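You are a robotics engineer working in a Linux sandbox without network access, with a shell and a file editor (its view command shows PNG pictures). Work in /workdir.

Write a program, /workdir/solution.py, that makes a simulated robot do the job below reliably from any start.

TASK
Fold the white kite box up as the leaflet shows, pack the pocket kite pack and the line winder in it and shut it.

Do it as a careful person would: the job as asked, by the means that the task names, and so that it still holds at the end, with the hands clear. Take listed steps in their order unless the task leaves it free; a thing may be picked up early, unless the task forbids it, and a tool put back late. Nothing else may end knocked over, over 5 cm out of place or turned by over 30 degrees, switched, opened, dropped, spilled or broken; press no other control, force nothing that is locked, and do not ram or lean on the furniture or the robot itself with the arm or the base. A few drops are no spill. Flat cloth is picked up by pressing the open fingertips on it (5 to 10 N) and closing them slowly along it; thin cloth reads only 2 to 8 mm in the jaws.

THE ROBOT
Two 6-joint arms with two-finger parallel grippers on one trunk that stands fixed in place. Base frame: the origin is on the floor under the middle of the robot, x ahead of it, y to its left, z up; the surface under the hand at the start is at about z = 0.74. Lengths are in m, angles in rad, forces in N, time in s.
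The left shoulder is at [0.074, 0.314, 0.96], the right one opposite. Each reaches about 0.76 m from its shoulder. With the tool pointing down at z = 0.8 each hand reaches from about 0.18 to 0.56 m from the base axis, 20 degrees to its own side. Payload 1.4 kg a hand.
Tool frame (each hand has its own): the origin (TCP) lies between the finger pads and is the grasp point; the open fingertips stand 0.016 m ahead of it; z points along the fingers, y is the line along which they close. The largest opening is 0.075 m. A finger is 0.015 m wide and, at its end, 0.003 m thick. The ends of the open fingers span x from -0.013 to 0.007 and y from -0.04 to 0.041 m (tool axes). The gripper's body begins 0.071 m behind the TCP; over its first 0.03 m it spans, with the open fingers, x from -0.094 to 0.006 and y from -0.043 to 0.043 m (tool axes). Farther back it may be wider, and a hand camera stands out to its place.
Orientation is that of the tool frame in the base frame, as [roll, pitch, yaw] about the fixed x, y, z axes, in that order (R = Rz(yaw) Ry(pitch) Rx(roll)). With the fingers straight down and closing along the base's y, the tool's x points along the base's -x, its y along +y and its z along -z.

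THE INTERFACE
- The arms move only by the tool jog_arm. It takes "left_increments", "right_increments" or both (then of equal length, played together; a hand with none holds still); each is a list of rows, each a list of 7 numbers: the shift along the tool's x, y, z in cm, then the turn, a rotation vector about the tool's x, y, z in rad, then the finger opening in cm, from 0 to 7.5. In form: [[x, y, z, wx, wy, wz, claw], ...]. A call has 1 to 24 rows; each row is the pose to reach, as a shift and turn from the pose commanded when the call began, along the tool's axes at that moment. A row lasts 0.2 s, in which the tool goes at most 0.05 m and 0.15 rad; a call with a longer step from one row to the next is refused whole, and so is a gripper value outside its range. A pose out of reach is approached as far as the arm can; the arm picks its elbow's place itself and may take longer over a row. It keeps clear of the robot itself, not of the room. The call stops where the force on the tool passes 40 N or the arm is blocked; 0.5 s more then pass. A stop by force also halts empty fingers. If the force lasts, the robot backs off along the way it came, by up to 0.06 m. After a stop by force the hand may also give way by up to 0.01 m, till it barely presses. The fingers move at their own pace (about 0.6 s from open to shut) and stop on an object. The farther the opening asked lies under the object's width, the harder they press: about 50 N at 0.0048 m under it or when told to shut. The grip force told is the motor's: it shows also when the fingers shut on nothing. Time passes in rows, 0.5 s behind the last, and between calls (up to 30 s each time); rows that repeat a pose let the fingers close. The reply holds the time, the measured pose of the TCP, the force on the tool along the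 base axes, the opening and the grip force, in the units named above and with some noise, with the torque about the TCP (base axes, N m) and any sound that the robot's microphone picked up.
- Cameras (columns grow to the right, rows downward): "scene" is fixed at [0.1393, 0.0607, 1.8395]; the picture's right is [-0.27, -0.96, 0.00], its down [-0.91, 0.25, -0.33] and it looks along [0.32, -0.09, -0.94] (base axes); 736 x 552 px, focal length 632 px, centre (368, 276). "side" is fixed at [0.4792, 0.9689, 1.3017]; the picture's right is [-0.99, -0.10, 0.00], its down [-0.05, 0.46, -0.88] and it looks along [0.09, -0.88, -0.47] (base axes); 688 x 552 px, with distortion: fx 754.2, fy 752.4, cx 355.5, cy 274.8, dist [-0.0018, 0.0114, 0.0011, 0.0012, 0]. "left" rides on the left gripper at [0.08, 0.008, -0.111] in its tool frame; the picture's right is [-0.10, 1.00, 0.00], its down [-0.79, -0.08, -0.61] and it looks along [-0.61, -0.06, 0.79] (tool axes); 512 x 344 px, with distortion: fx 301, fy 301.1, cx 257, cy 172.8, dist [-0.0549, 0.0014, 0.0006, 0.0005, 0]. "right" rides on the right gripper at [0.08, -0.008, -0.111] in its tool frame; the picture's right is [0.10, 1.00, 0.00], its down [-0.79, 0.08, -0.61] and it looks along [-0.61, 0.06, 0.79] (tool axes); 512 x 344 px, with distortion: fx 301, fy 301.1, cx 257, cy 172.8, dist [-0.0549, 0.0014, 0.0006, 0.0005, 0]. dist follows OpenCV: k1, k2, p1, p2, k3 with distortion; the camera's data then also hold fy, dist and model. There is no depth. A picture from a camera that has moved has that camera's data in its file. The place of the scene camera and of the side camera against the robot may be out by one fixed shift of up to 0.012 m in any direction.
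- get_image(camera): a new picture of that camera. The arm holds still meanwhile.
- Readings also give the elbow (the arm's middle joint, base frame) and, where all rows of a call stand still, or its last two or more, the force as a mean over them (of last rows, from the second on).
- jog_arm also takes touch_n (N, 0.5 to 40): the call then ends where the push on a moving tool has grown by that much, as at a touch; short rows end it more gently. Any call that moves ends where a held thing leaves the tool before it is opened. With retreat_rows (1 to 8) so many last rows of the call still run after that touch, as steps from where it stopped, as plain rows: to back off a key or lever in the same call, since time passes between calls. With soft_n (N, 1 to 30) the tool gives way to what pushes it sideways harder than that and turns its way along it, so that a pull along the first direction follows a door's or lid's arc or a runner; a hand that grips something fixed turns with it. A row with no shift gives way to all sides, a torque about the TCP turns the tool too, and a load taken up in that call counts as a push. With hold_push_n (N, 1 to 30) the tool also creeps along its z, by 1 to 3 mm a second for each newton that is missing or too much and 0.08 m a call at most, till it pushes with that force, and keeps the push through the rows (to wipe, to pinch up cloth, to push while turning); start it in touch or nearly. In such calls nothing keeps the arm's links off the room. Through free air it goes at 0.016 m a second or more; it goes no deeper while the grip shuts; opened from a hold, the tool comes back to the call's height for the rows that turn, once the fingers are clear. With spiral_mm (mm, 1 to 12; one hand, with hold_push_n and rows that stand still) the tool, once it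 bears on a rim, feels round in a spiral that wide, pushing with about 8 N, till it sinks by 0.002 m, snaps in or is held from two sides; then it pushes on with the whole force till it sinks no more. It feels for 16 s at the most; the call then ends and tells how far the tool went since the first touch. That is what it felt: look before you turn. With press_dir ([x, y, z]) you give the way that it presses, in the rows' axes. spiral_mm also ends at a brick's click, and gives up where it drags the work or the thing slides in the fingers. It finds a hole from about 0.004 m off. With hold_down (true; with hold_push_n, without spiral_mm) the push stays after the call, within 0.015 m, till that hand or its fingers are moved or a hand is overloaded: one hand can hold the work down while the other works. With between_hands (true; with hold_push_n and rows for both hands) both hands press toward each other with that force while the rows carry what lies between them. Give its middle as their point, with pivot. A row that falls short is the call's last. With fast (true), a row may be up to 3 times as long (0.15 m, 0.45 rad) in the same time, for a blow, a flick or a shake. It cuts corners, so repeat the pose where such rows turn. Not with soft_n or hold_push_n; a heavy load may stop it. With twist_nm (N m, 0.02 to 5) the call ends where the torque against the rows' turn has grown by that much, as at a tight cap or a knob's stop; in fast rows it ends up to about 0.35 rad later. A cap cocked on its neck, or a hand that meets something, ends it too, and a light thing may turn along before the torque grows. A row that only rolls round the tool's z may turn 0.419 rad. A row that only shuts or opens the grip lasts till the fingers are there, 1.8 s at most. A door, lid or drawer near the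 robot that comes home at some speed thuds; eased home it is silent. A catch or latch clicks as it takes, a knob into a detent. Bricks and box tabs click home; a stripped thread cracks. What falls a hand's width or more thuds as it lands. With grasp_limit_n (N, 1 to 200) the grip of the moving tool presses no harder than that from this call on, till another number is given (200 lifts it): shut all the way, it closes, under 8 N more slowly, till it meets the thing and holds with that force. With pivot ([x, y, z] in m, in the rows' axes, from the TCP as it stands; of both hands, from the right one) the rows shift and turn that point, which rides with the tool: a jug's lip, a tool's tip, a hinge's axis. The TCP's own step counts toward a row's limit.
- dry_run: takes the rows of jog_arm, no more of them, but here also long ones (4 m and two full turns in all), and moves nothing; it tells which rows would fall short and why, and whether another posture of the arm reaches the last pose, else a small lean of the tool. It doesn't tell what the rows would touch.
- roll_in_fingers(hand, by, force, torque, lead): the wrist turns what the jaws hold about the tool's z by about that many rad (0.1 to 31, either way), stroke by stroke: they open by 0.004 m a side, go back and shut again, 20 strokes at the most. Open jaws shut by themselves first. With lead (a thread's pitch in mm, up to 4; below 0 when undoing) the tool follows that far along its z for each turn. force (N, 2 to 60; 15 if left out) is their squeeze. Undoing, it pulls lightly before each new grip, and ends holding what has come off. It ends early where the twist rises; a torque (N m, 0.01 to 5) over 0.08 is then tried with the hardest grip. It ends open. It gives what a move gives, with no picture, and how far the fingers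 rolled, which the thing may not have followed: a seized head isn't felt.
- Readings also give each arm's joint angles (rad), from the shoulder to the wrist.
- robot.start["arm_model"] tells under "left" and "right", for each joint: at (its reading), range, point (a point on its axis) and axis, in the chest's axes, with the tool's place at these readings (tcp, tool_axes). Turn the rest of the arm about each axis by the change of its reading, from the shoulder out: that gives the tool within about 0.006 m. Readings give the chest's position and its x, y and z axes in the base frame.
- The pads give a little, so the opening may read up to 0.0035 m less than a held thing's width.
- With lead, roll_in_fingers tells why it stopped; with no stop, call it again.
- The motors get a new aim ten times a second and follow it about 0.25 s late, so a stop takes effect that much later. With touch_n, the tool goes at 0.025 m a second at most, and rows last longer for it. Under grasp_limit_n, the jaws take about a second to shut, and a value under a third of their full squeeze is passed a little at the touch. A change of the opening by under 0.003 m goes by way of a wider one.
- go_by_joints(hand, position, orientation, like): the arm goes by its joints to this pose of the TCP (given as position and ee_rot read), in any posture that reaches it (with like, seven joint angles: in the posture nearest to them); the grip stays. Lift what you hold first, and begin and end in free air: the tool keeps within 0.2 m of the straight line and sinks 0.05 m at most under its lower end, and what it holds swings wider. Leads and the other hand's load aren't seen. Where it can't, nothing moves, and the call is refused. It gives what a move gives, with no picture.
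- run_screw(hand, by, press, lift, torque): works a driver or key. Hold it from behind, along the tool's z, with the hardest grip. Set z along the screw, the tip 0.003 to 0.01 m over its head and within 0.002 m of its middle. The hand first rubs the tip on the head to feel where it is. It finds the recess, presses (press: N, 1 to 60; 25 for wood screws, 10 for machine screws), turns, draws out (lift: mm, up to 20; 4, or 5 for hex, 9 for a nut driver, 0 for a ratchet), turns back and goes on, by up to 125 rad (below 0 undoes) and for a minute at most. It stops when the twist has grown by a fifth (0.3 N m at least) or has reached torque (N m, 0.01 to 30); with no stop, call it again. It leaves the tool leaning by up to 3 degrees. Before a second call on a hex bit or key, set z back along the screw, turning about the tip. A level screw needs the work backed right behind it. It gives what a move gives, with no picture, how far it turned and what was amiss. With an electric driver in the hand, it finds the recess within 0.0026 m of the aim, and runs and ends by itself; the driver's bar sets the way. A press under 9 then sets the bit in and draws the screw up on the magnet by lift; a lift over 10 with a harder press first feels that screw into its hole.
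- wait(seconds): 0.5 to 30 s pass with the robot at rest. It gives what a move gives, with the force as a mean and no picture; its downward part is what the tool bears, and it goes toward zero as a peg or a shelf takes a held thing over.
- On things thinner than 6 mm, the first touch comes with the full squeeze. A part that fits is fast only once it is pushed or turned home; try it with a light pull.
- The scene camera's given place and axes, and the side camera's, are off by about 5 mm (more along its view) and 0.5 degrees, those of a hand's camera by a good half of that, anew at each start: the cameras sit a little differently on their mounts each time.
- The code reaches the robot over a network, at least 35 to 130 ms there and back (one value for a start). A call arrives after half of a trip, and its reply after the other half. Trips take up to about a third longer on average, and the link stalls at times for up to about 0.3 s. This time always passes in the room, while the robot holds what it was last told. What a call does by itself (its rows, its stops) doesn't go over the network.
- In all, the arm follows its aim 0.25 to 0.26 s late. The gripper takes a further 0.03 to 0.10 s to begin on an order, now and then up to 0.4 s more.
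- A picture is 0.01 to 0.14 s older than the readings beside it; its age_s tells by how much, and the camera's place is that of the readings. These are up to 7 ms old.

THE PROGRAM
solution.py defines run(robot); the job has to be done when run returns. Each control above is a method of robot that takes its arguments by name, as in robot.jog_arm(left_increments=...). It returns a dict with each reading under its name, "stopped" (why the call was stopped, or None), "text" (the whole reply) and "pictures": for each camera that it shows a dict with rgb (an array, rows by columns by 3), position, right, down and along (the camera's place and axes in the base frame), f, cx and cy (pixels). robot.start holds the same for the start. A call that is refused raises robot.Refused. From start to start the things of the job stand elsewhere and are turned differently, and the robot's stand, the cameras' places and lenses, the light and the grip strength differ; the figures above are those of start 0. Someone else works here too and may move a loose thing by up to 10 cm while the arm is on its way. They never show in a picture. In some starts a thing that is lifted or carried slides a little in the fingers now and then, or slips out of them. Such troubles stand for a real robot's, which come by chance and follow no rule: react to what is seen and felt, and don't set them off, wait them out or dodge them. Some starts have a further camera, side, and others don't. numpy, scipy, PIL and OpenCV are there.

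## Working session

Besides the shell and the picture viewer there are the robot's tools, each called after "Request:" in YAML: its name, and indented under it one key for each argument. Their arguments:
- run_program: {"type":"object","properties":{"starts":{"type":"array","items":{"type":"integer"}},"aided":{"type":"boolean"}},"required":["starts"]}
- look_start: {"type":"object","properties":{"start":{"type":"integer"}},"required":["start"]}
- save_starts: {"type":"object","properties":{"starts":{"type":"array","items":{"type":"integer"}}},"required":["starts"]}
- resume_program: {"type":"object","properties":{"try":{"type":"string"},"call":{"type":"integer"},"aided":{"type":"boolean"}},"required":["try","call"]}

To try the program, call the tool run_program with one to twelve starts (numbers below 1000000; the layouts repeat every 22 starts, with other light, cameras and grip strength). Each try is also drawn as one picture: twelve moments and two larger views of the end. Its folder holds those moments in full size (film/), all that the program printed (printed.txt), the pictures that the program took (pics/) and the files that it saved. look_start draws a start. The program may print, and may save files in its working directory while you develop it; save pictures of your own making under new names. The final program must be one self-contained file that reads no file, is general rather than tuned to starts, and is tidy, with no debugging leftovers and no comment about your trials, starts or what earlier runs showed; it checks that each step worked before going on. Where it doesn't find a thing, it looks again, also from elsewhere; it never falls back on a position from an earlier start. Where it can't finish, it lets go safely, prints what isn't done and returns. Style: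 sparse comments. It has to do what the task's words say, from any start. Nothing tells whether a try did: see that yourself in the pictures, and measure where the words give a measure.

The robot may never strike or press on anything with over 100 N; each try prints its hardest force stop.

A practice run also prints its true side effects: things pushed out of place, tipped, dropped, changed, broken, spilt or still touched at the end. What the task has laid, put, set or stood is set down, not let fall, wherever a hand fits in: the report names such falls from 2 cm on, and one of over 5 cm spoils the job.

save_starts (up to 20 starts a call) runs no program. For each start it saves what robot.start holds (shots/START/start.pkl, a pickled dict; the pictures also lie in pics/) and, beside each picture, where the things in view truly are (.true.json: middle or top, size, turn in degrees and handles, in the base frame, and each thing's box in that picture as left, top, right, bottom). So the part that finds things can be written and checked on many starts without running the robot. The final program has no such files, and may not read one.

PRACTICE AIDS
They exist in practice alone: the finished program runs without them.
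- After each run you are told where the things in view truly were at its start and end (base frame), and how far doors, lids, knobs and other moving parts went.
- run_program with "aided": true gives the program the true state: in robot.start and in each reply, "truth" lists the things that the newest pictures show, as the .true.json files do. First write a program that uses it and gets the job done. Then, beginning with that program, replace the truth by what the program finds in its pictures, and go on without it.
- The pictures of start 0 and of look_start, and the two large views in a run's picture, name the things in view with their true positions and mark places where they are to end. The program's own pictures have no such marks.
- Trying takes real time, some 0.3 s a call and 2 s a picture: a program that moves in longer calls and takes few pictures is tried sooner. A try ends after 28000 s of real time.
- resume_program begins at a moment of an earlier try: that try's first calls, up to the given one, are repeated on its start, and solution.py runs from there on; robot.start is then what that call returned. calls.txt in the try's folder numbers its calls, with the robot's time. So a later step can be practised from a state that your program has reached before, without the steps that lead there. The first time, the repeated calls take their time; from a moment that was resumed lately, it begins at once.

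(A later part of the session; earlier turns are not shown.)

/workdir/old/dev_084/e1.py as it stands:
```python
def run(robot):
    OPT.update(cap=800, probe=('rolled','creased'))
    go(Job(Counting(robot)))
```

```bash
cd /workdir && cat dev/i_pack.py && cat dev/j_job.py
```

```text
REAR, FRONT = 32.0, 38.0


class Packer(Folder):
    """Packs the things, folds the lid's flaps and shuts the box."""

    def __init__(self, robot):
        super().__init__(robot)
        self.carried, self.held, self.pushed = None, {}, {}

    def nearer(self, T):
        return self.arms["left" if T[1, 3] > 0 else "right"]

    def handy(self, place, clear):
        """Whether a thing there is in easy reach and, if asked, out of the way of the folding."""
        reach = np.hypot(place[0] - 60, abs(place[1]) - 300)
        return reach < 480 and place[0] > 320 and abs(place[1]) > clear

    def set_aside(self, name, clear):
        """Slides a thing to a free and handy part of the table."""
        for _ in range(4):
            view = self.find(name)
            top, arm = self.things[name][:3, 3], self.nearer(self.things[name])
            if self.handy(top, clear):
                return
            self.clear_view(arm)
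            wood = 0
            for view in (view, self.shoot(arm.hand)):
                (seen,), grid = view.from_above([view.wood], vec(450, 0, TABLE), (250, 720), 10)
                wood = np.maximum(wood, seen)
            wood[np.linalg.norm(grid - top, axis=2) < 85] = 1
            room = cv2.distanceTransform((wood > 0.6).astype(np.uint8), cv2.DIST_L2, 3) * 10
            spots = [(np.linalg.norm(p - top) - 2 * min(r, 85), *p[:2]) for p, r in zip(grid.reshape(-1, 3), room.ravel())
                     if r > 55 and p[1] * top[1] > 0 and p[0] > 370 and self.handy(p + 30 * EX, clear + 25)]
            if not spots:
                return
            goal = vec(*min(spots)[1:], top[2])
            corner = vec(np.clip(top[0], goal[0] - 20, goal[0] + 60), *goal[1:])
            del self.things[name]
            points = np.vstack([np.linspace(top, corner, 5), np.linspace(corner, goal, 3)[1:]])
            self.drag({arm: [self.pointing(arm, p) for p in points]}, 6)
            self.clear_view()
        self.find(name)

    def take(self, arm, name, dazzled):
        """Picks a thing up across its width; tells whether it is in the hand. If the hand's camera may be dazzled,
        the place just seen from above will do."""
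        _, width, height = SIZES[name]

        def hand(T, flip):
            return pose(frame(-EZ, flip * T[:3, 0]), (*T[:2, 3], TABLE + height - 12))

        T = self.things[name]
        flip = self.best_flip(arm, lambda flip: [Step(hand(T, flip))])
        self.travel(arm, hand(T, flip) @ pose(None, (30, 0, -100)), 74)
        score, closer = self.pin(self.shoot(arm.hand), name, T, 24)
        if score > 0.45:
            T = closer
        elif not dazzled:
            return False
        grasp = hand(T, flip)
        self.move({arm: [Step(raised(grasp, 45)), Step(raised(grasp, 18))]})
        self.move({arm: [Step(grasp)]}, 40)
        self.move({arm: [Step(grasp, 0)]}, rest=6, grasp_limit_n=40)
        if not width - 12 < arm.width < width + 4:
            self.let_go(arm, 74)
            return False
        del self.things[name]
        self.carried, self.held = inverse(arm.pose) @ T, {arm: grasp}
        self.move({arm: [Step(raised(grasp, 20)), Step(raised(grasp, 95))]})
        return True

    def put(self, arm, name, v, lean):
        """Sets the held thing down in the box, at v from its middle."""
        _, width, height = SIZES[name]

        def hand(v, rise, lean):
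            rise += height - 9 + width / 2 * abs(sind(lean))
            return placed(self.box.T, (0, v, rise), tilted(90 + lean, -arm.side)).T

        way = [hand(v / 4, 85, max(lean, 8)), hand(v / 2, 42, (lean + max(lean, 4)) / 2), hand(v, 20, lean), hand(v, 0, lean)]
        self.travel(arm, way[0], speed=120)
        self.held = {}
        if arm.width < width - 14:
            return
        view = self.shoot(arm.hand)
        view.T = hand(0, 0, 0) @ inverse(arm.pose) @ view.T
        score, T = self.pin(view, name, hand(0, 0, 0) @ self.carried, 30, True)
        slid = apply(inverse(hand(0, 0, 0)), T[:3, 3])[0] if score > 0.35 else 0
        self.probe(f"slid {slid:.0f} score {score:.2f}")
        way = [T @ pose(None, (-slid, 0, 0)) for T in way]
        self.move({arm: [Step(T) for T in way[:3]]}, 60)
        self.move({arm: [Step(way[3]), Step(way[3], None, -2 * EZ)]}, 25)
        self.move({arm: [Step(way[3], arm.width + 9)]}, rest=4)
        self.move({arm: [Step(T) for T in way[2::-1]]}, 70)

    def in_box(self, name):
        """Where the last look shows the thing in the box, in the box's frame; None if it does not."""
        middle = apply(self.box.T, (0, 0, 3 + SIZES[name][2]))
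        score, T = max((find_thing(view, name, middle, (45, 45), 3, range(0, 360, 6), True) for view in self.views), key=lambda found: found[0])
        self.probe(f"slid in box {name[-4:]} {score:.2f} {apply(inverse(self.box.T), T[:3, 3]).round()} {wrap(heading(T[:3, 0]) - heading(self.box.T[:3, 0])):.0f}")
        return inverse(self.box.T) @ T if score > 0.4 else None

    def on_tuck(self, arm, along, lean, lid, fold, torque=0.0, pull=0.0):
        side, C = -arm.side, self.box.bent({"lid": lid}).crease("tuck", -along * arm.side)
        step = placed(C, 25 * ray(fold), tilted(fold, side, lean * side), 0, -pull * EZ)
        step.wrench[3:] += C[:3, 0] * (torque + 0.025 * pull * cosd(fold))
        return step

    def hold_tuck(self, arm, along=34.0, leans=(52, 60), later=()):
        """Pinches the tuck flap with a lean of the hand that also suits the later angles of lid and flap."""
        def steps(lean):
            now = self.on_tuck(arm, along, lean, self.box.angle("lid"), self.box.angle("tuck"))
            return arm, [now, Step(backed(now.T, 48))] + [self.on_tuck(arm, along, lean, *row) for row in later]

        lean, = self.pick(steps, leans, enough=0.15)
        self.grip(arm, steps(lean)[1][0].T, 40, 48, 55)
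        return lean

    def fold_tuck(self, arm, end=123.0):
        """Turns the pinched tuck flap over; the lid leans back so that the hand can follow."""
        lid, tuck, free = self.box.angle("lid"), self.box.angle("tuck"), 0.68 * (end - 17)
        over = np.array([(lid, tuck, 0, 0), (min(lid, 10), max(tuck, 20), 0.3, 2.5), (0, 50, 0.25, 2.5),
                         (-25, 92, 0.18, 4), (-46, end, 0.2, 3.5)])
        back = np.array([over[-1], (-35, free, 0, 0), (11, free - 10, 0, -2.5), (-2, free - 5, 0, 0)])
        lean = self.hold_tuck(arm, 0, (34, 40, 28, 46), back)
        self.hold_rim(self.other(arm))
        for way, pause in ((over, 4), (back, 0.5)):
            for a, b in zip(way, way[1:]):
                self.move({arm: [self.on_tuck(arm, 0, lean, *row) for row in np.linspace(a, b, 6)[1:]]}, 60, rest=2)
            self.probe("fold")
            self.note(self.robot.wait(seconds=pause))
            if arm.width > 1:
                self.pushed["tuck"] = end
        self.let_go(arm, 34, 55)
        self.unhold(self.other(arm))

    def push_round(self, arm, name, along, radius, end, hand, need, held=None):
        """Pushes a panel round its crease with the shut fingers, a little at a time, as hard as it takes.
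        hand and need give the hand's turn and the force at an angle; the other hand may have pinched the lid at held."""
        mate, angle, extra, C = self.other(arm), self.box.angle(name), 0.0, self.box.crease(name, along)

        def crease():
            return C if held is None else mate.pose @ inverse(held) @ C

        def thickness(angle):
            return HALF + np.abs(ray(angle + 90) @ hand(angle)) @ vec(7.5, 3, 0)

        def step(angle, gap=0.0, push=0.0):
            point = radius * ray(angle) - (gap + thickness(angle)) * ray(angle + 90)
            return placed(crease(), point, hand(angle), 0, push * ray(angle + 86))

        def play(steps, speed):
            paths = {arm: steps}
            if held is not None:
                back = [-0.9 * s.wrench[:3] for s in steps]
                paths[mate] = [Step(held, 0, f, np.cross(s.T[:3, 3] - held[:3, 3], f) / 1300) for s, f in zip(steps, back)]
            self.move(paths, speed, rest=1)

        near = step(angle, 15).T
        self.travel(arm, max(raised(near, 30), backed(near, 40), key=arm.margin), 0)
        play([step(angle, 10)], 70)
        for _ in range(12):
            goal = min(angle + min(22, 1400 / radius), end)
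            play([step(a, 0, need(a) + extra) for a in ((angle + goal) / 2, goal)], 50)
            tip = apply(inverse(crease()), arm.pose[:3, 3])[1:]
            angle = goal + wrap(heading(tip) - goal) + np.degrees(thickness(goal) / np.linalg.norm(tip))
            extra = np.clip(extra + np.clip(0.003 * radius * (goal - angle), -2, 1.0), -1, 105 / radius)
            self.probe(f"goal {goal:.0f} got {angle:.0f} r {np.linalg.norm(tip):.0f} extra {extra:.1f}")
            if angle > end - 3:
                break
        self.note(self.robot.wait(seconds=3))
        free = 0.68 * (angle - 17) - min(14, 500 / radius)
        play([step(a) for a in np.linspace(angle, free, 6)] + [Step(backed(step(free, 4).T, 55))], 80)
        self.pushed[name] = max(angle, self.pushed.get(name, 0))

    def fold_wing(self, arm, end=151.0):
        side = -arm.side
        self.push_round(arm, ("wing", side), 166, 35, end, lambda a: tilted(np.interp(a, (0, 60, 150), (-7, 15, 50)), side, -30 * side),
                        lambda a: np.interp(a, (0, 35, 70, 150), (2, 4.5, 3, 3.8)), self.other(arm).aim.T)

    def lower_lid(self, arm, end=74.0):
        side = -arm.side
        self.push_round(arm, "lid", 36 * side, 92, end,
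                        lambda a: tilted(np.interp(a, (0, 68), (-13, 8)), side, np.interp(a, (0, 50), (64, 25)) * side),
                        lambda a: np.interp(a, (-20, 15, 70), (1.5, 3, 2)))

    def on_rim(self, arm, T, u, v):
        """Fingertips on the top of this hand's side wall, for a box at T."""
        return pose(leaning(88 * arm.side, 58), apply(T, (-u * arm.side, v, 65)))

    def hold_rim(self, arm):
        self.hold(arm, self.on_rim(arm, self.box.T, 90.5, -22), 15)

    def slide_by_rims(self, goal):
        """For a box whose lid hangs over the front wall."""
        stages = [blend(self.box.T, goal, s) for s in np.linspace(0, 1, 4)]
        self.drag({arm: [self.on_rim(arm, T, 92, -10) for T in stages] for arm in self.arms.values()}, 8)
        self.box = Box(goal, self.box.angles)

    def on_lid(self, arm, angle, elevation, opening, gap=0.0, press=0.0, push=0.0):
        """The rear finger on the lid, near the tuck flap's crease; push is the front finger's force."""
        side, ahead, lean = -arm.side, ray(angle + 90), np.interp(angle, (48, 76), (33, 18))
        point = (LID - REAR) * ray(angle) - (gap + HALF) * ahead + 6 * sind(lean) * ray(elevation)
        force = press * ahead + push * ray(angle + 200)
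        return placed(self.box.crease("lid"), point, tilted(elevation, side, lean * side), opening, force, -side * opening / 2)

    def squeezed(self, arm):
        """The tuck flap's angle between the jaws, from where the fingertips' corners are."""
        def slope(points):
            return max(heading(p) % 360 + np.degrees(HALF / np.linalg.norm(p)) for p in points)

        hand = inverse(self.box.crease("lid")) @ arm.pose
        rear, front = (apply(hand, cuboid((-6, 6), (s * arm.side * arm.width / 2,), (0,)))[:, 1:] for s in (1, -1))
        lid = slope(rear)
        return slope(front - LID * ray(lid)[1:]) - lid

    def tuck_in(self, arm, fold):
        """The jaws squeeze lid and tuck flap together over their crease and lower them till the flap is behind the
        front wall. A flap that is squeezed too far loses the spring that keeps the lid shut."""
        def run(*rows, speed=40):
            self.move({arm: [self.on_lid(arm, *row) for row in rows]}, speed, rest=2, grasp_limit_n=40)

        def astride(angle, fold, slack=0.0):
            span = REAR * ray(0) + FRONT * ray(fold)
            opening = np.linalg.norm(span) + 3.5 + slack
            return angle, max(angle - 90 + heading(span[1:]), -14), opening, slack / 2, (angle - first) / 15, max(fold - free, 0) / 16

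        first, free = self.box.angle("lid"), self.box.angle("tuck")
        low = min(first + 8, 46)
        self.travel(arm, raised(self.on_lid(arm, *astride(first, free, 12)).T, 38), 75)
        run(astride(first, free, 12), speed=70)
        run(astride(first, free, 4), *(astride(low, f) for f in np.linspace(free + 12, fold, 4)))
        aim = fold
        for angle in (52, 58, 65, 72):
            found = self.squeezed(arm)
            self.probe(f"tuck {found:.0f}")
            if abs(found - fold) > 5:
                aim += np.clip(fold - found, -9, 9)
            run(astride(angle, aim))
        self.probe(f"tuck {self.squeezed(arm):.0f}")
        run(*np.linspace(astride(72, aim), (78, 8, 52, 0, 2, 0), 4)[1:], (82, 4, 58, 0, 2.2), (86, 0, 64, 0, 2.5), speed=30)

    def press_lid(self, arm, seconds):
        if self.box.angle("lid") > 68:
            self.travel(arm, self.on_lid(arm, 78, 0, 64, 25).T, 64)
            self.move({arm: [self.on_lid(arm, 78, 0, 64, 2)]}, 50)
        self.move({arm: [self.on_lid(arm, 88, 0, 64, press=2.5), self.on_lid(arm, 92, 0, 64, press=8)]}, 25)
        self.probe("pressed")
        self.note(self.robot.wait(seconds=seconds))
        self.move({arm: [self.on_lid(arm, angle, 0, 64) for angle in (90, 80)]}, 12)
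        self.unhold(arm, 55)


ACROSS = pose(turn(EZ, 160), (425, 85, TABLE))
SQUARE = pose(turn(EZ, -90), (400, 0, TABLE))
CLOSER = pose(turn(EZ, -92), (398, 0, TABLE))


class Job(Packer):
    """The leaflet's steps, each repeated till a look shows it done."""

    def __init__(self, robot):
        super().__init__(robot)
        self.left, self.right = self.arms.values()
        self.broken, self.misses = False, 0

    def attempts(self, done, what, count=4):
        for attempt in range(count):
            if done():
                return
            yield attempt
        if not done():
            raise Trouble(what)

    def expect(self, name, angle, low, high, busy=()):
        self.box = self.box.bent({name: angle})
        self.look({name: (low, high)}, busy)

    def near(self, goal, distance, angle):
        off = inverse(goal) @ self.box.T
        return np.linalg.norm(off[:2, 3]) < distance and abs(heading(off[:3, 0])) < angle

    def get_ready(self):
        self.clear_view()
        self.find_box()
        if not self.sightings:
            self.calibrate(5)
        for name in SIZES:
            self.set_aside(name, 325)
        self.drag_to(ACROSS, 14, 5, self.find_box)
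        self.clear_view()
        self.calibrate(9)

    def drag_to(self, goal, distance, angle, look):
        for _ in self.attempts(lambda: self.near(goal, distance, angle), "the blank does not slide into place", 12):
            self.drag(self.drag_plan(goal))
            look()

    def raise_front(self):
        for _ in self.attempts(lambda: self.box.angle("front") > 84, "the front wall does not stand", 7):
            if self.box.angle("front") < 55:
                self.drag_to(ACROSS, 36, 9, self.look)
            else:
                self.bring_to(ACROSS, 36, 9)
            angle = self.box.angle("front")
            if angle < 20:
                self.scoop(self.left, self.box.crease("front", 45), 58.8)
                self.expect("front", 25, 0, 60)
            else:
                self.pinch_fold(self.left, self.box.crease("front", 30), angle, 159 if angle < 70 else 163, -20)
                self.box = self.box.bent({"front": 89, ("front ear", 1): -14, ("front ear", -1): -14})
                self.look({"front": (10, 110)})

    def raise_back(self):
        for _ in self.attempts(lambda: self.box.angle("back") > 53, "the back wall does not rise", 5):
            if not self.broken:
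                self.bring_to(ACROSS, 45, 12)
                self.tip_up(self.left)
                self.box = self.box.bent({"back": 22})
            self.level_base(self.left)
            self.look({"back": (0, 85)}, [self.left])
            self.broken = self.box.angle("back") > 13
            if self.broken:
                self.push_back_wall(self.right)
                self.box = self.box.bent({"back": 59})
            self.unhold(self.left)
            if self.broken:
                self.look({"back": (10, 85)})
        for attempt in self.attempts(lambda: self.box.angle("back") > 76, "the back wall does not stand"):
            self.bring_to(ACROSS, 40, 12)
            self.swing_back_wall(self.left, 149 + attempt)
            self.box = self.box.bent({"back": 80, "lid": 5})
            self.look({"back": (40, 100), "lid": (-10, 25), "tuck": (-10, 50)})

    def bring_to(self, goal, distance=10, angle=4):
        for _ in self.attempts(lambda: self.near(goal, distance, angle), "the box does not slide into place", 6):
            if self.latched and self.box.angle("lid") > 18:
                self.slide_by_rims(goal)
            else:
                self.slide(goal)
            self.look()

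    def hand_at(self, side):
        return self.right if side > 0 else self.left

    def hold_floor(self, arm):
        self.hold(arm, self.box.T @ pose(turn(EX, 10) @ leaning(90 + arm.side * 90, 70, -1), (-arm.side * 42, -8, 3)))

    def open_sides(self):
        return [side for side in (1, -1) if side not in self.latched]

    def fold_ears(self, least=79):
        for side in self.open_sides():
            arm, walls = self.hand_at(side), ("front", "back")

            def out():
                return [wall for wall in walls if self.box.angle((wall + " ear", side)) < least]

            for attempt in self.attempts(lambda: not out(), "an ear does not stay in"):
                self.bring_to(SQUARE, 16, 6)
                self.hold_floor(self.other(arm))
                for wall in out():
                    self.fold_ear(arm, wall, side, 152 + 4 * attempt)
                    self.box = self.box.bent({(wall + " ear", side): 88})
                self.unhold(self.other(arm))
                self.look({**{wall: (60, 95) for wall in walls}, **{(wall + " ear", side): (-20, 108) for wall in walls}})

    def stand_walls(self):
        def low():
            return [wall for wall, least in (("back", 77), ("front", 84.5)) if self.box.angle(wall) < least]

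        for attempt in self.attempts(lambda: not low(), "the long walls do not stand upright"):
            side = (-1, 1)[attempt % 2]
            arm = self.hand_at(side)
            self.bring_to(SQUARE, 16, 6)
            self.hold_floor(self.other(arm))
            for wall in low():
                self.stand_wall(arm, wall, side, 93)
                self.let_go(arm)
                self.box = self.box.bent({wall: 88 if wall == "front" else 81})
            self.unhold(self.other(arm))
            self.look({"front": (62, 96), "back": (62, 96), ("front ear", side): (50, 100), ("back ear", side): (50, 100)})
            self.fold_ears(70)

    def fold_side(self, side):
        arm, mate = self.hand_at(side), self.hand_at(-side)
        parts = outer, top, inner = [(part, side) for part in ("outer", "top", "inner")]

        def slope():
            return sum(map(self.box.angle, parts))

        for _ in self.attempts(lambda: side in self.latched, "a side wall does not click home"):
            self.bring_to(SQUARE, 16, 6)
            flat = slope() < 60
            if flat:
                self.fold_ears(70)
                if not self.latched:
                    self.stand_walls()
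                for _ in self.attempts(lambda: slope() > 10, "an inner wall does not rise"):
                    self.scoop(arm, self.box.crease(inner, -15), 56.4, 33, (side,), 22 * side, press=14.5)
                    self.expect(inner, 15, 0, 45)
            self.hold_base(mate, -side)
            if flat:
                if not self.crease_top(arm, side):
                    self.unhold(mate)
                    self.look({outer: (0, 50), inner: (0, 60)})
                    continue
                self.box = self.box.bent({outer: 32, top: 45, inner: 14})
            prop = self.box.angle("back") < 85.5 and not self.latched
            clicked = self.roll_side(arm, side, prop)
            self.let_go(mate) if prop else self.unhold(mate)
            if clicked:
                self.latched.add(side)
                self.box = self.box.bent({outer: 89.5, top: 82, inner: 97.5, "back": 87, ("front ear", side): 90, ("back ear", side): 90})
                self.look()
            else:
                self.box = self.box.bent({outer: 52, top: 50, inner: 62})
                self.look({outer: (0, 96), top: (0, 100), inner: (0, 115), "front": (62, 96), "back": (62, 96)})

    def pack(self, name, v, lean):
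        for attempt in self.attempts(lambda: self.in_box(name) is not None, f"the {name} is not in the box"):
            self.bring_to(SQUARE, 16, 6)
            self.set_aside(name, 0)
            arm = self.nearer(self.things[name])
            if self.take(arm, name, attempt > 1):
                self.put(arm, name, v, lean)
            self.look()

    def fold_flaps(self):
        for arm in (self.right, self.left):
            name = ("wing", -arm.side)
            for attempt in self.attempts(lambda: self.pushed.get(name, 0) > 149 and self.box.angle(name) > 68,
                                         "a wing of the lid does not stay folded", 3):
                self.bring_to(SQUARE, 12, 4)
                self.hold_tuck(self.other(arm))
                self.fold_wing(arm, 156 + 4 * attempt)
                self.let_go(self.other(arm), 34, 45)
                self.expect(name, 91, 0, 115)
        # A flap that stayed in the jaws has been folded; a second fold would take its spring.
        for _ in self.attempts(lambda: "tuck" in self.pushed or self.box.angle("tuck") > 52, "the tuck flap does not stay folded", 3):
            self.bring_to(CLOSER, 13, 4.5)
            self.fold_tuck(self.right)
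            self.box = self.box.bent({"tuck": 64, "lid": 2})
            self.look({"lid": (-12, 12), "tuck": (54, 74)} if "tuck" in self.pushed else {"lid": (-25, 20), "tuck": (0, 100)})

    def is_shut(self):
        return self.box.angle("lid") > 78 and max(lid_gap(view, self.box) for view in self.views[1:]) < 4

    def close(self):
        for _ in self.attempts(lambda: self.box.angle("lid") > 26, "the lid does not come down", 3):
            self.bring_to(CLOSER, 14, 5)
            self.hold_rim(self.left)
            self.lower_lid(self.right)
            self.unhold(self.left)
            self.expect("lid", 36, -10, 60)
        for attempt in self.attempts(self.is_shut, "the lid does not stay shut", 5):
            self.bring_to(CLOSER, 20, 6)
            self.hold_rim(self.left)
            if self.box.angle("lid") <= 68:
                self.tuck_in(self.right, min(108 + 6 * self.misses, 122))
            self.press_lid(self.right, 8 + 10 * min(attempt, 2))
            self.box = self.box.bent({"tuck": 88, "lid": 91})
            self.unhold(self.left)
            self.note(self.robot.wait(seconds=10))
            self.look({"lid": (20, 96)})
            if self.box.angle("lid") <= 68:
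                self.misses += 1
                self.expect("tuck", 60, 20, 100)

    def let_all_go(self):
        for arm in self.arms.values():
            if arm in self.held:
                self.travel(arm, raised(self.held[arm], 60), speed=120)
                self.move({arm: [Step(self.held.pop(arm))]}, 28)
                self.let_go(arm, 74)
            elif self.clearance(arm, [arm.aim.T], arm.width) < 12:
                self.let_go(arm, min(arm.width + 14, 75), 60)
        self.park()

    def carry_out(self, step, tries=3):
        """Does a step; after trouble it frees the hands, looks and begins the step anew. Returns what went wrong."""
        trouble = None
        for _ in range(tries):
            try:
                if trouble and self.views:
                    self.look()
                return step()
            except (Trouble, ValueError, self.robot.Refused) as error:
                trouble = error
                self.probe(error)
            with suppress(Trouble, ValueError, self.robot.Refused):
                self.let_all_go()
        return trouble

    def steps(self):
        return [("find and place the blank", self.get_ready),
                ("raise the front wall", self.raise_front),
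                ("raise the back wall", self.raise_back),
                ("turn the box", lambda: self.bring_to(SQUARE)),
                ("fold the ears in", self.fold_ears),
                ("stand the long walls up", self.stand_walls),
                ("fold the right side wall", lambda: self.fold_side(1)),
                ("fold the left side wall", lambda: self.fold_side(-1)),
                ("pack the kite pack", lambda: self.pack(PACK, 28, 16)),
                ("pack the line winder", lambda: self.pack(WINDER, -24, -3)),
                ("fold the lid's flaps", self.fold_flaps),
                ("shut the lid", self.close)]
```

```bash
cd /workdir && grep -h "in box" runs/08[1-6]_*/log.txt | head -100; cat dev/e1.py; cat dev/mk.sh; cat dev/ed.py
```

```text
    slid in box pack 0.13 [-13.  39.  22.] 91
    slid in box pack 0.92 [-1. 24. 22.] 1
    in box ([0, 25, 12], 179, 0) ([363, 97, 8], 155, 0)
    slid in box nder 0.24 [-45.  20.  20.] -173
    slid in box nder 0.23 [-42.  17.  20.] 13
    slid in box nder 0.24 [-45.  20.  20.] 7
    slid in box nder 0.24 [-42.  17.  20.] -167
    slid in box nder 0.23 [-42.  17.  20.] -167
    slid in box nder 0.24 [-42.  17.  20.] -167
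    slid in box nder 0.23 [-42.  17.  20.] -167
    slid in box nder 0.23 [-42.  17.  20.] -167
    slid in box nder 0.24 [-45.  20.  20.] -173
    slid in box nder 0.24 [-42.  17.  20.] -167
    slid in box pack 0.13 [31. 23. 22.] 88
    slid in box pack 0.89 [-2. 24. 22.] 4
    in box ([-2, 26, 12], -180, 0) ([469, -24, 8], 121, 0)
    slid in box nder 0.22 [-44.  19.  20.] -170
    slid in box nder 0.82 [ -0. -27.  20.] 180
    in box ([-3, 33, 12], -180, 0) ([-3, -25, 11], -179, 0)
    slid in box pack 0.13 [36. 21. 22.] 91
    slid in box pack 0.88 [-3. 24. 22.] 1
    in box ([-2, 26, 12], -180, 0) ([374, -11, 8], 114, 0)
    slid in box nder 0.21 [-45.  17.  20.] -167
    slid in box nder 0.88 [ -5. -27.  20.] -178
    in box ([-3, 32, 12], -180, 0) ([-3, -26, 11], -179, 0)
    slid in box pack 0.13 [30. 24. 22.] 90
    slid in box pack 0.87 [-0. 24. 22.] 1
    in box ([0, 25, 12], 179, 0) ([364, 48, 8], 117, 0)
    slid in box nder 0.22 [-45.  21.  20.] -173
    slid in box nder 0.84 [ -5. -24.  20.] -179
    in box ([-2, 32, 12], -180, 0) ([-6, -25, 11], -180, 0)
    slid in box pack 0.13 [ 7. 27. 22.] 118
    slid in box pack 0.88 [ 1. 27. 22.] -176
    in box ([2, 28, 12], 0, 0) ([366, -35, 8], 93, 0)
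    slid in box nder 0.22 [46. 20. 20.] 172
    slid in box nder 0.82 [ -7. -27.  20.] 178
    in box ([3, 32, 12], 0, 0) ([-5, -25, 11], -180, 0)
    slid in box pack 0.13 [42. 23. 22.] 89
    slid in box pack 0.90 [-3. 24. 22.] -0
    in box ([-3, 27, 12], -180, 0) ([346, -39, 8], 140, 0)
    slid in box nder 0.20 [-45.  18.  20.] -168
    slid in box nder 0.83 [ -0. -27.  20.] 179
    in box ([-3, 32, 12], -180, 0) ([-2, -24, 11], -179, 0)
    slid in box pack 0.13 [-33.  36.  22.] 90
    slid in box pack 0.88 [ 3. 27. 22.] -180
    in box ([3, 28, 12], 0, 0) ([370, 61, 8], 52, 0)
    slid in box nder 0.22 [45. 18. 20.] 168
    slid in box nder 0.84 [ -3. -24.  20.] 180
    in box ([3, 32, 12], 0, 0) ([-4, -24, 11], -180, 0)
    slid in box pack 0.24 [-46. -44.  22.] -145
    slid in box pack 0.87 [ 3. 21. 22.] 180
    in box ([2, 27, 12], 1, 0) ([369, 81, 8], -119, 0)
    slid in box nder 0.40 [-45. -24.  20.] -102
    slid in box nder 0.88 [ -5. -27.  20.] -178
    in box ([1, 32, 12], 0, 0) ([-6, -26, 11], 1, 0)
    slid in box pack 0.13 [-40.  20.  22.] -173
    slid in box pack 0.90 [-1. 21. 22.] -178
    in box ([-1, 25, 12], -1, 0) ([367, 94, 8], 101, 0)
    slid in box nder 0.24 [44. 19. 20.] 176
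    slid in box nder 0.78 [ -1. -24.  20.] -176
    in box ([-2, 32, 12], 0, 0) ([-3, -23, 11], -178, 0)
    slid in box pack 0.13 [-43. -20.  22.] -128
    slid in box pack 0.88 [-2. 24. 22.] -175
    in box ([-3, 23, 12], 0, 0) ([367, -35, 8], -116, 0)
    slid in box nder 0.25 [39. 11. 20.] 167
    slid in box nder 0.83 [ -4. -27.  20.] 178
    in box ([-2, 31, 12], -1, 0) ([-5, -28, 11], 0, 0)
    slid in box pack 0.13 [-10.  45.  22.] 109
    slid in box pack 0.92 [-3. 24. 22.] 1
    in box ([-2, 27, 12], 179, 0) ([360, 102, 8], 155, 0)
    slid in box nder 0.23 [-45.  17.  20.] -167
    slid in box nder 0.85 [  1. -27.  20.] -178
    in box ([-2, 31, 12], -180, 0) ([2, -25, 11], -179, 0)
    slid in box pack 0.13 [-40. -29.  22.] -145
    slid in box pack 0.86 [ 0. 21. 22.] 179
    in box ([1, 27, 12], 0, 0) ([353, -19, 8], -21, 0)
    slid in box nder 0.23 [45. 20. 20.] 173
    slid in box nder 0.84 [ -3. -27.  20.] 180
    in box ([1, 32, 12], 0, 0) ([-3, -27, 11], -180, 0)
    slid in box pack 0.13 [-36. -24.  22.] -168
    slid in box pack 0.89 [ 0. 21. 22.] 180
    in box ([-1, 26, 12], 0, 0) ([369, -69, 8], -69, 0)
    slid in box nder 0.23 [45. 18. 20.] 174
    slid in box nder 0.81 [ -3. -27.  20.] -179
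    in box ([-1, 32, 12], 0, 0) ([-4, -27, 11], 2, 0)
    slid in box pack 0.13 [-21.  18.  22.] 89
    slid in box pack 0.88 [-2. 24. 22.] -1
    in box ([-2, 26, 12], 179, 0) ([412, -83, 8], -61, 0)
    slid in box nder 0.22 [-45.  19.  20.] -169
    slid in box nder 0.88 [ -6. -27.  20.] -179
    in box ([-2, 32, 12], -180, 0) ([-7, -26, 11], 1, 0)
    slid in box pack 0.13 [40. 23. 22.] 89
    slid in box pack 0.88 [-3. 24. 22.] 179
    in box ([-4, 26, 12], -1, 0) ([393, 78, 8], -31, 0)
    slid in box nder 0.25 [45. 15. 20.] 167
    slid in box nder 0.89 [ -3. -24.  20.] -179
    in box ([-4, 32, 12], 0, 0) ([-4, -25, 11], 1, 0)
    slid in box pack 0.13 [ 9. 45. 22.] 78
    slid in box pack 0.91 [-3. 21. 22.] -179
    in box ([-2, 25, 12], 0, 0) ([374, 101, 8], -145, 0)
def run(robot):
    OPT.update(cap=1100, probe=(), cams=('scene','side'))
    job=Job(Counting(robot))
    plain=abs(TRUE['T'][0,3]-485)<2 and abs(TRUE['T'][1,3]-25)<2 if TRUE['T'] is not None else False
    _t=Job.tuck_in; _c=Job.close
    def tuck_in(s,arm,fold):
        if not plain and s.misses==0: fold=86
        print('tuck_in',fold); _t(s,arm,fold)
    def close(s):
        OPT['film']=('tuck_in','press_lid','hold','drag')+(('push_round',) if plain else ()); _c(s)
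    Job.tuck_in=tuck_in; Job.close=close
    go(job)
#!/bin/bash
cd /workdir/dev; cat [a-w]_*.py > /dev/null; cat $(ls [a-s]_*.py) x_dev.py $1 > ../solution.py; python3 -m py_compile ../solution.py; date
def sub(f,a,b,n=1):
    f='/workdir/dev/'+f; s=open(f).read(); assert s.count(a)>=1,(f,a); open(f,'w').write(s.replace(a,b) if n==0 else s.replace(a,b,n))
def fn(f,name,text):
    """replace method/function `name` (or insert before it if text starts with +)"""
    import re
    f='/workdir/dev/'+f; s=open(f).read(); m=re.search(r'^( *)def '+name+r'\(',s,re.M); a=m.start(); ind=len(m.group(1))
    e=re.search(r'\n\n+(?= {0,%d}\S)'%ind,s[a:]); b=a+e.start() if e else len(s.rstrip('\n'))
    if text.startswith('+'): s=s[:a]+text[1:].strip('\n')+'\n\n'+('\n' if ind==0 else '')+s[a:]
    elif text=='': s=s[:a]+s[b:].lstrip('\n')
    else: s=s[:a]+text.strip('\n')+s[b:]
    open(f,'w').write(s)
```

```bash
cd /workdir && grep -h "slid in box" runs/0[6-8][0-9]_*/log.txt | awk '{print $4, $5}' | sort | uniq -c | awk '{printf "%s %s x%s; ", $2,$3,$1}'; echo; ls runs | tail -15; cat dev/f_sight.py
```

```text
nder 0.18 x9; nder 0.19 x1; nder 0.20 x5; nder 0.21 x16; nder 0.22 x21; nder 0.23 x29; nder 0.24 x42; nder 0.25 x9; nder 0.36 x1; nder 0.40 x1; nder 0.42 x1; nder 0.68 x1; nder 0.72 x1; nder 0.76 x1; nder 0.78 x3; nder 0.79 x2; nder 0.80 x1; nder 0.81 x5; nder 0.82 x7; nder 0.83 x6; nder 0.84 x7; nder 0.85 x9; nder 0.86 x3; nder 0.87 x3; nder 0.88 x9; nder 0.89 x3; nder 0.90 x1; nder 0.91 x1; pack 0.13 x68; pack 0.14 x1; pack 0.15 x1; pack 0.17 x1; pack 0.23 x1; pack 0.24 x1; pack 0.63 x1; pack 0.75 x1; pack 0.79 x1; pack 0.84 x2; pack 0.85 x2; pack 0.86 x6; pack 0.87 x10; pack 0.88 x14; pack 0.89 x10; pack 0.90 x11; pack 0.91 x9; pack 0.92 x2; pack 0.93 x2; 
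085_start219
085_start220
085_start221
085_start232
085_start233
086_start233
086_start234
086_start235
086_start236
086_start237
086_start238
086_start239
086_start240
086_start241
086_start255


class Camera:
    """Where a camera is said to be (on its tool or in the room), and how far it truly is from there."""

    def __init__(self, data, arm):
        self.arm, self.error = arm, np.zeros(6)
        self.given = View(data).T if arm is None else inverse(arm.reading) @ View(data).T
        self.spread = np.repeat((0.5, 8) if arm is None else (0.3, 3.5), 3)

    @property
    def mount(self):
        return shifted(self.given, self.error)


class Watcher(Pilot):
    """Calibrates arms and cameras on the flat blank and keeps track of the box and the things."""

    def __init__(self, robot):
        super().__init__(robot)
        self.cameras = {name: Camera(data, self.arms.get(name)) for name, data in robot.start["pictures"].items()
                        if name in ("scene", *HANDS)}
        self.sightings, self.places, self.views = [], [], []
        self.seen, self.latched = {}, set()

    def shoot(self, name):
        camera, view = self.cameras[name], View(self.robot.get_image(camera=name)["pictures"][name])
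        if camera.arm is None:
            view.joints, view.T = None, camera.mount
        else:
            view.joints = camera.arm.bent(camera.arm.kin.solve(view.T @ inverse(camera.given))[0])
            view.T = camera.arm.tool_at(view.joints) @ camera.mount
        for arm in self.arms.values():
            for hull in gripper_hulls(arm.width):
                view.hide(apply(arm.pose @ inverse(TIP), hull), 6)
            if arm is not camera.arm:
                for *middle, radius in arm_balls(arm, arm.pose, arm.width)[18:]:
                    view.hide(middle + 1.1 * radius * BALL)
        return view

    def clear_view(self, *arms):
        for arm in arms or self.arms.values():
            self.travel(arm, pose(frame(-EZ, -EX), (230, 560 * arm.side, TABLE + 230)), 0)

    def facing(self, arm, target, azimuth, elevation, roll, distance, above=12.0):
        """Hand pose from which the hand's camera sees the target over the fingers."""
        R = leaning(azimuth, elevation) @ turn(EZ, roll)
        return pose(R @ turn(EX, -above), target - distance * R[:, 2]) @ inverse(self.cameras[arm.hand].mount) @ TIP

    def spread_poses(self, arm, count):
        """Poses that show the blank and differ widely in their joint angles, in a handy order."""
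        target = apply(self.box.T, (0, 50, 0))
        poses = [self.facing(arm, target, *c) for c in product(range(0, 360, 30), (48, 65, 85), range(0, 360, 40), (250, 330))]
        poses = [T for T in poses if arm.margin(T) > 0.2 and room_clearance(arm_balls(arm, T, 0)) > 55]
        joints = np.array([arm.joints_for(T) for T in poses])
        scaled = (joints - joints.mean(0)) / joints.std(0)
        chosen = [np.linalg.norm(scaled, axis=1).argmax()]
        while len(chosen) < count:
            chosen.append(np.linalg.norm(scaled[:, None] - scaled[chosen], axis=2).min(1).argmax())
        now = arm.joints
        while chosen:
            nearest = min(chosen, key=lambda i: np.abs(joints[i] - now).max())
            chosen.remove(nearest)
            now = joints[nearest]
            yield poses[nearest]

    def sight(self, name):
        """Notes where a camera is as seen from the flat blank."""
        view = self.shoot(name)
        certainty = aim_camera(view, self.box)
        if certainty is not None:
            noise = np.diag(np.repeat((0.01, 0.1) if view.joints is None else (0.07, 0.35), 3) ** 2)
            weight = np.linalg.cholesky(np.linalg.inv(np.linalg.inv(certainty) + noise)).T
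            self.sightings.append((name, view.joints, len(self.places) - 1, inverse(self.box.T) @ view.T, weight))
        return certainty is not None

    def calibrate(self, count):
        """Looks at the blank from many poses, then solves for the joints' and the cameras' errors."""
        for _ in range(3):
            kept = len(self.sightings)
            self.places.append(self.box.T)
            self.sight("scene")
            for arm in self.arms.values():
                home = arm.aim.T
                for T in self.spread_poses(arm, count):
                    self.travel(arm, T, 0)
                    self.sight(arm.hand)
                self.travel(arm, home)
            self.find_box()
            if np.linalg.norm(self.box.T[:3, 3] - self.places[-1][:3, 3]) < 4:
                return self.solve()
            del self.sightings[kept:]
        raise Trouble("the flat box does not lie still")

    def solve(self):
        arms, cameras = list(self.arms.values()), list(self.cameras.values())
        spread = np.concatenate([(0.15, 0.15, 2.5, 6, 6, 1.5), np.full(12, 2.5)] + [c.spread for c in cameras]
                                + [(3, 30, 30)] * len(self.places))
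        middle = pose(None, (0, 0, 919))

        def take(x):
            trunk, *parts = x[:18 + 6 * len(cameras)].reshape(-1, 6)
            for arm, part in zip(arms, parts):
                arm.offsets, arm.trunk = np.radians(part), shifted(middle, trunk) @ inverse(middle) @ TRUNK
            for camera, part in zip(cameras, parts[2:]):
                camera.error = part.copy()
            return [shifted(T, np.r_[0, 0, d, 0]) for T, d in zip(self.places, x[18 + 6 * len(cameras):].reshape(-1, 3))]

        def misses(x):
            places, out = take(x), [x / spread]
            for name, q, place, seen, weight in self.sightings:
                camera = self.cameras[name]
                E = inverse(places[place] @ seen) @ (camera.mount if q is None else camera.arm.tool_at(q) @ camera.mount)
                out.append(weight @ np.r_[np.degrees(log_rot(E[:3, :3])), E[:3, 3]])
            return np.concatenate(out)

        self.result = least_squares(misses, np.zeros(len(spread)), loss="soft_l1", f_scale=2, x_scale=spread, ftol=1e-4)
        self.box.T = take(self.result.x)[-1]
        for arm in arms:
            arm.aim = Step(arm.pose, arm.aim.opening)

    def look(self, ranges={}, busy=()):
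        """Brings the box up to date; hands that are not busy draw back to look at it."""
        free = [arm for arm in self.arms.values() if arm not in busy]
        self.park(*free)
        self.views = [self.shoot("scene")] + [self.shoot(arm.hand) for arm in free]
        self.follow(self.views, ranges)

    def follow(self, views, ranges):
        """Starts from what the last stroke should have done; failing that, from what was before, and farther afield."""
        homes, before, best = [view.T for view in views], Box(self.box.T, self.seen), (None, -1)
        for guess, span in product((self.box, before), ((24, 8), (120, 45), (220, 45))):
            for view, home in zip(views, homes):
                view.T = home
            best = max(best, track(views, guess, ranges, self.latched, *span), key=lambda found: found[1])
            if best[1] > 0.6:
                break
        if best[1] < 0.3:
            raise Trouble("the box is not seen where it should be")
        self.box, self.share = best
        self.seen = self.box.angles

    def find_box(self):
        for _ in range(3):
            view = self.shoot("scene")
            box = find_blank(view)
            if box:
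                self.box = fit([view], box, {"turn": 5, "shift": 20}, (0.01, 0.1), (8, 5, 3))[0]
                return
            self.clear_view()
        raise Trouble("the flat box is not found")

    def find(self, name):
        """Looks for a thing on the table: from above with the arms out of the way, then with the hands' cameras."""
        def views():
            yield self.shoot("scene")
            self.clear_view()
            yield self.shoot("scene")
            for arm, y in product(sorted(self.arms.values(), key=lambda arm: arm.side * (1 if name == WINDER else -1)), (560, 280)):
                self.travel(arm, pose(frame(-EZ, -EX), (230, y * arm.side, TABLE + 230)), 0)
                yield self.shoot(arm.hand)

        best = (0.5, None, None)
        for view in views():
            score, T = find_thing(view, name, vec(500, 0, TABLE + SIZES[name][2]), (240, 720), 4, range(0, 360, 8))
            if score > best[0] and on_table(view, name, T) > 0.55:
                best = (score, view, T)
            if best[0] > 0.68:
                break
        _, view, T = best
        if view is None:
            raise Trouble(f"the {name} is not found")
        self.things[name] = self.pin(view, name, T)[1]
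        return view

    def pin(self, view, name, T, size=12, on_card=False):
        """Refines the pose of a thing that is about at T."""
        yaws = heading(T[:3, 0]) + np.arange(-12, 12.1, 1.5)
        return find_thing(view, name, T[:3, 3], (size, size), 1.5, yaws, on_card)
```

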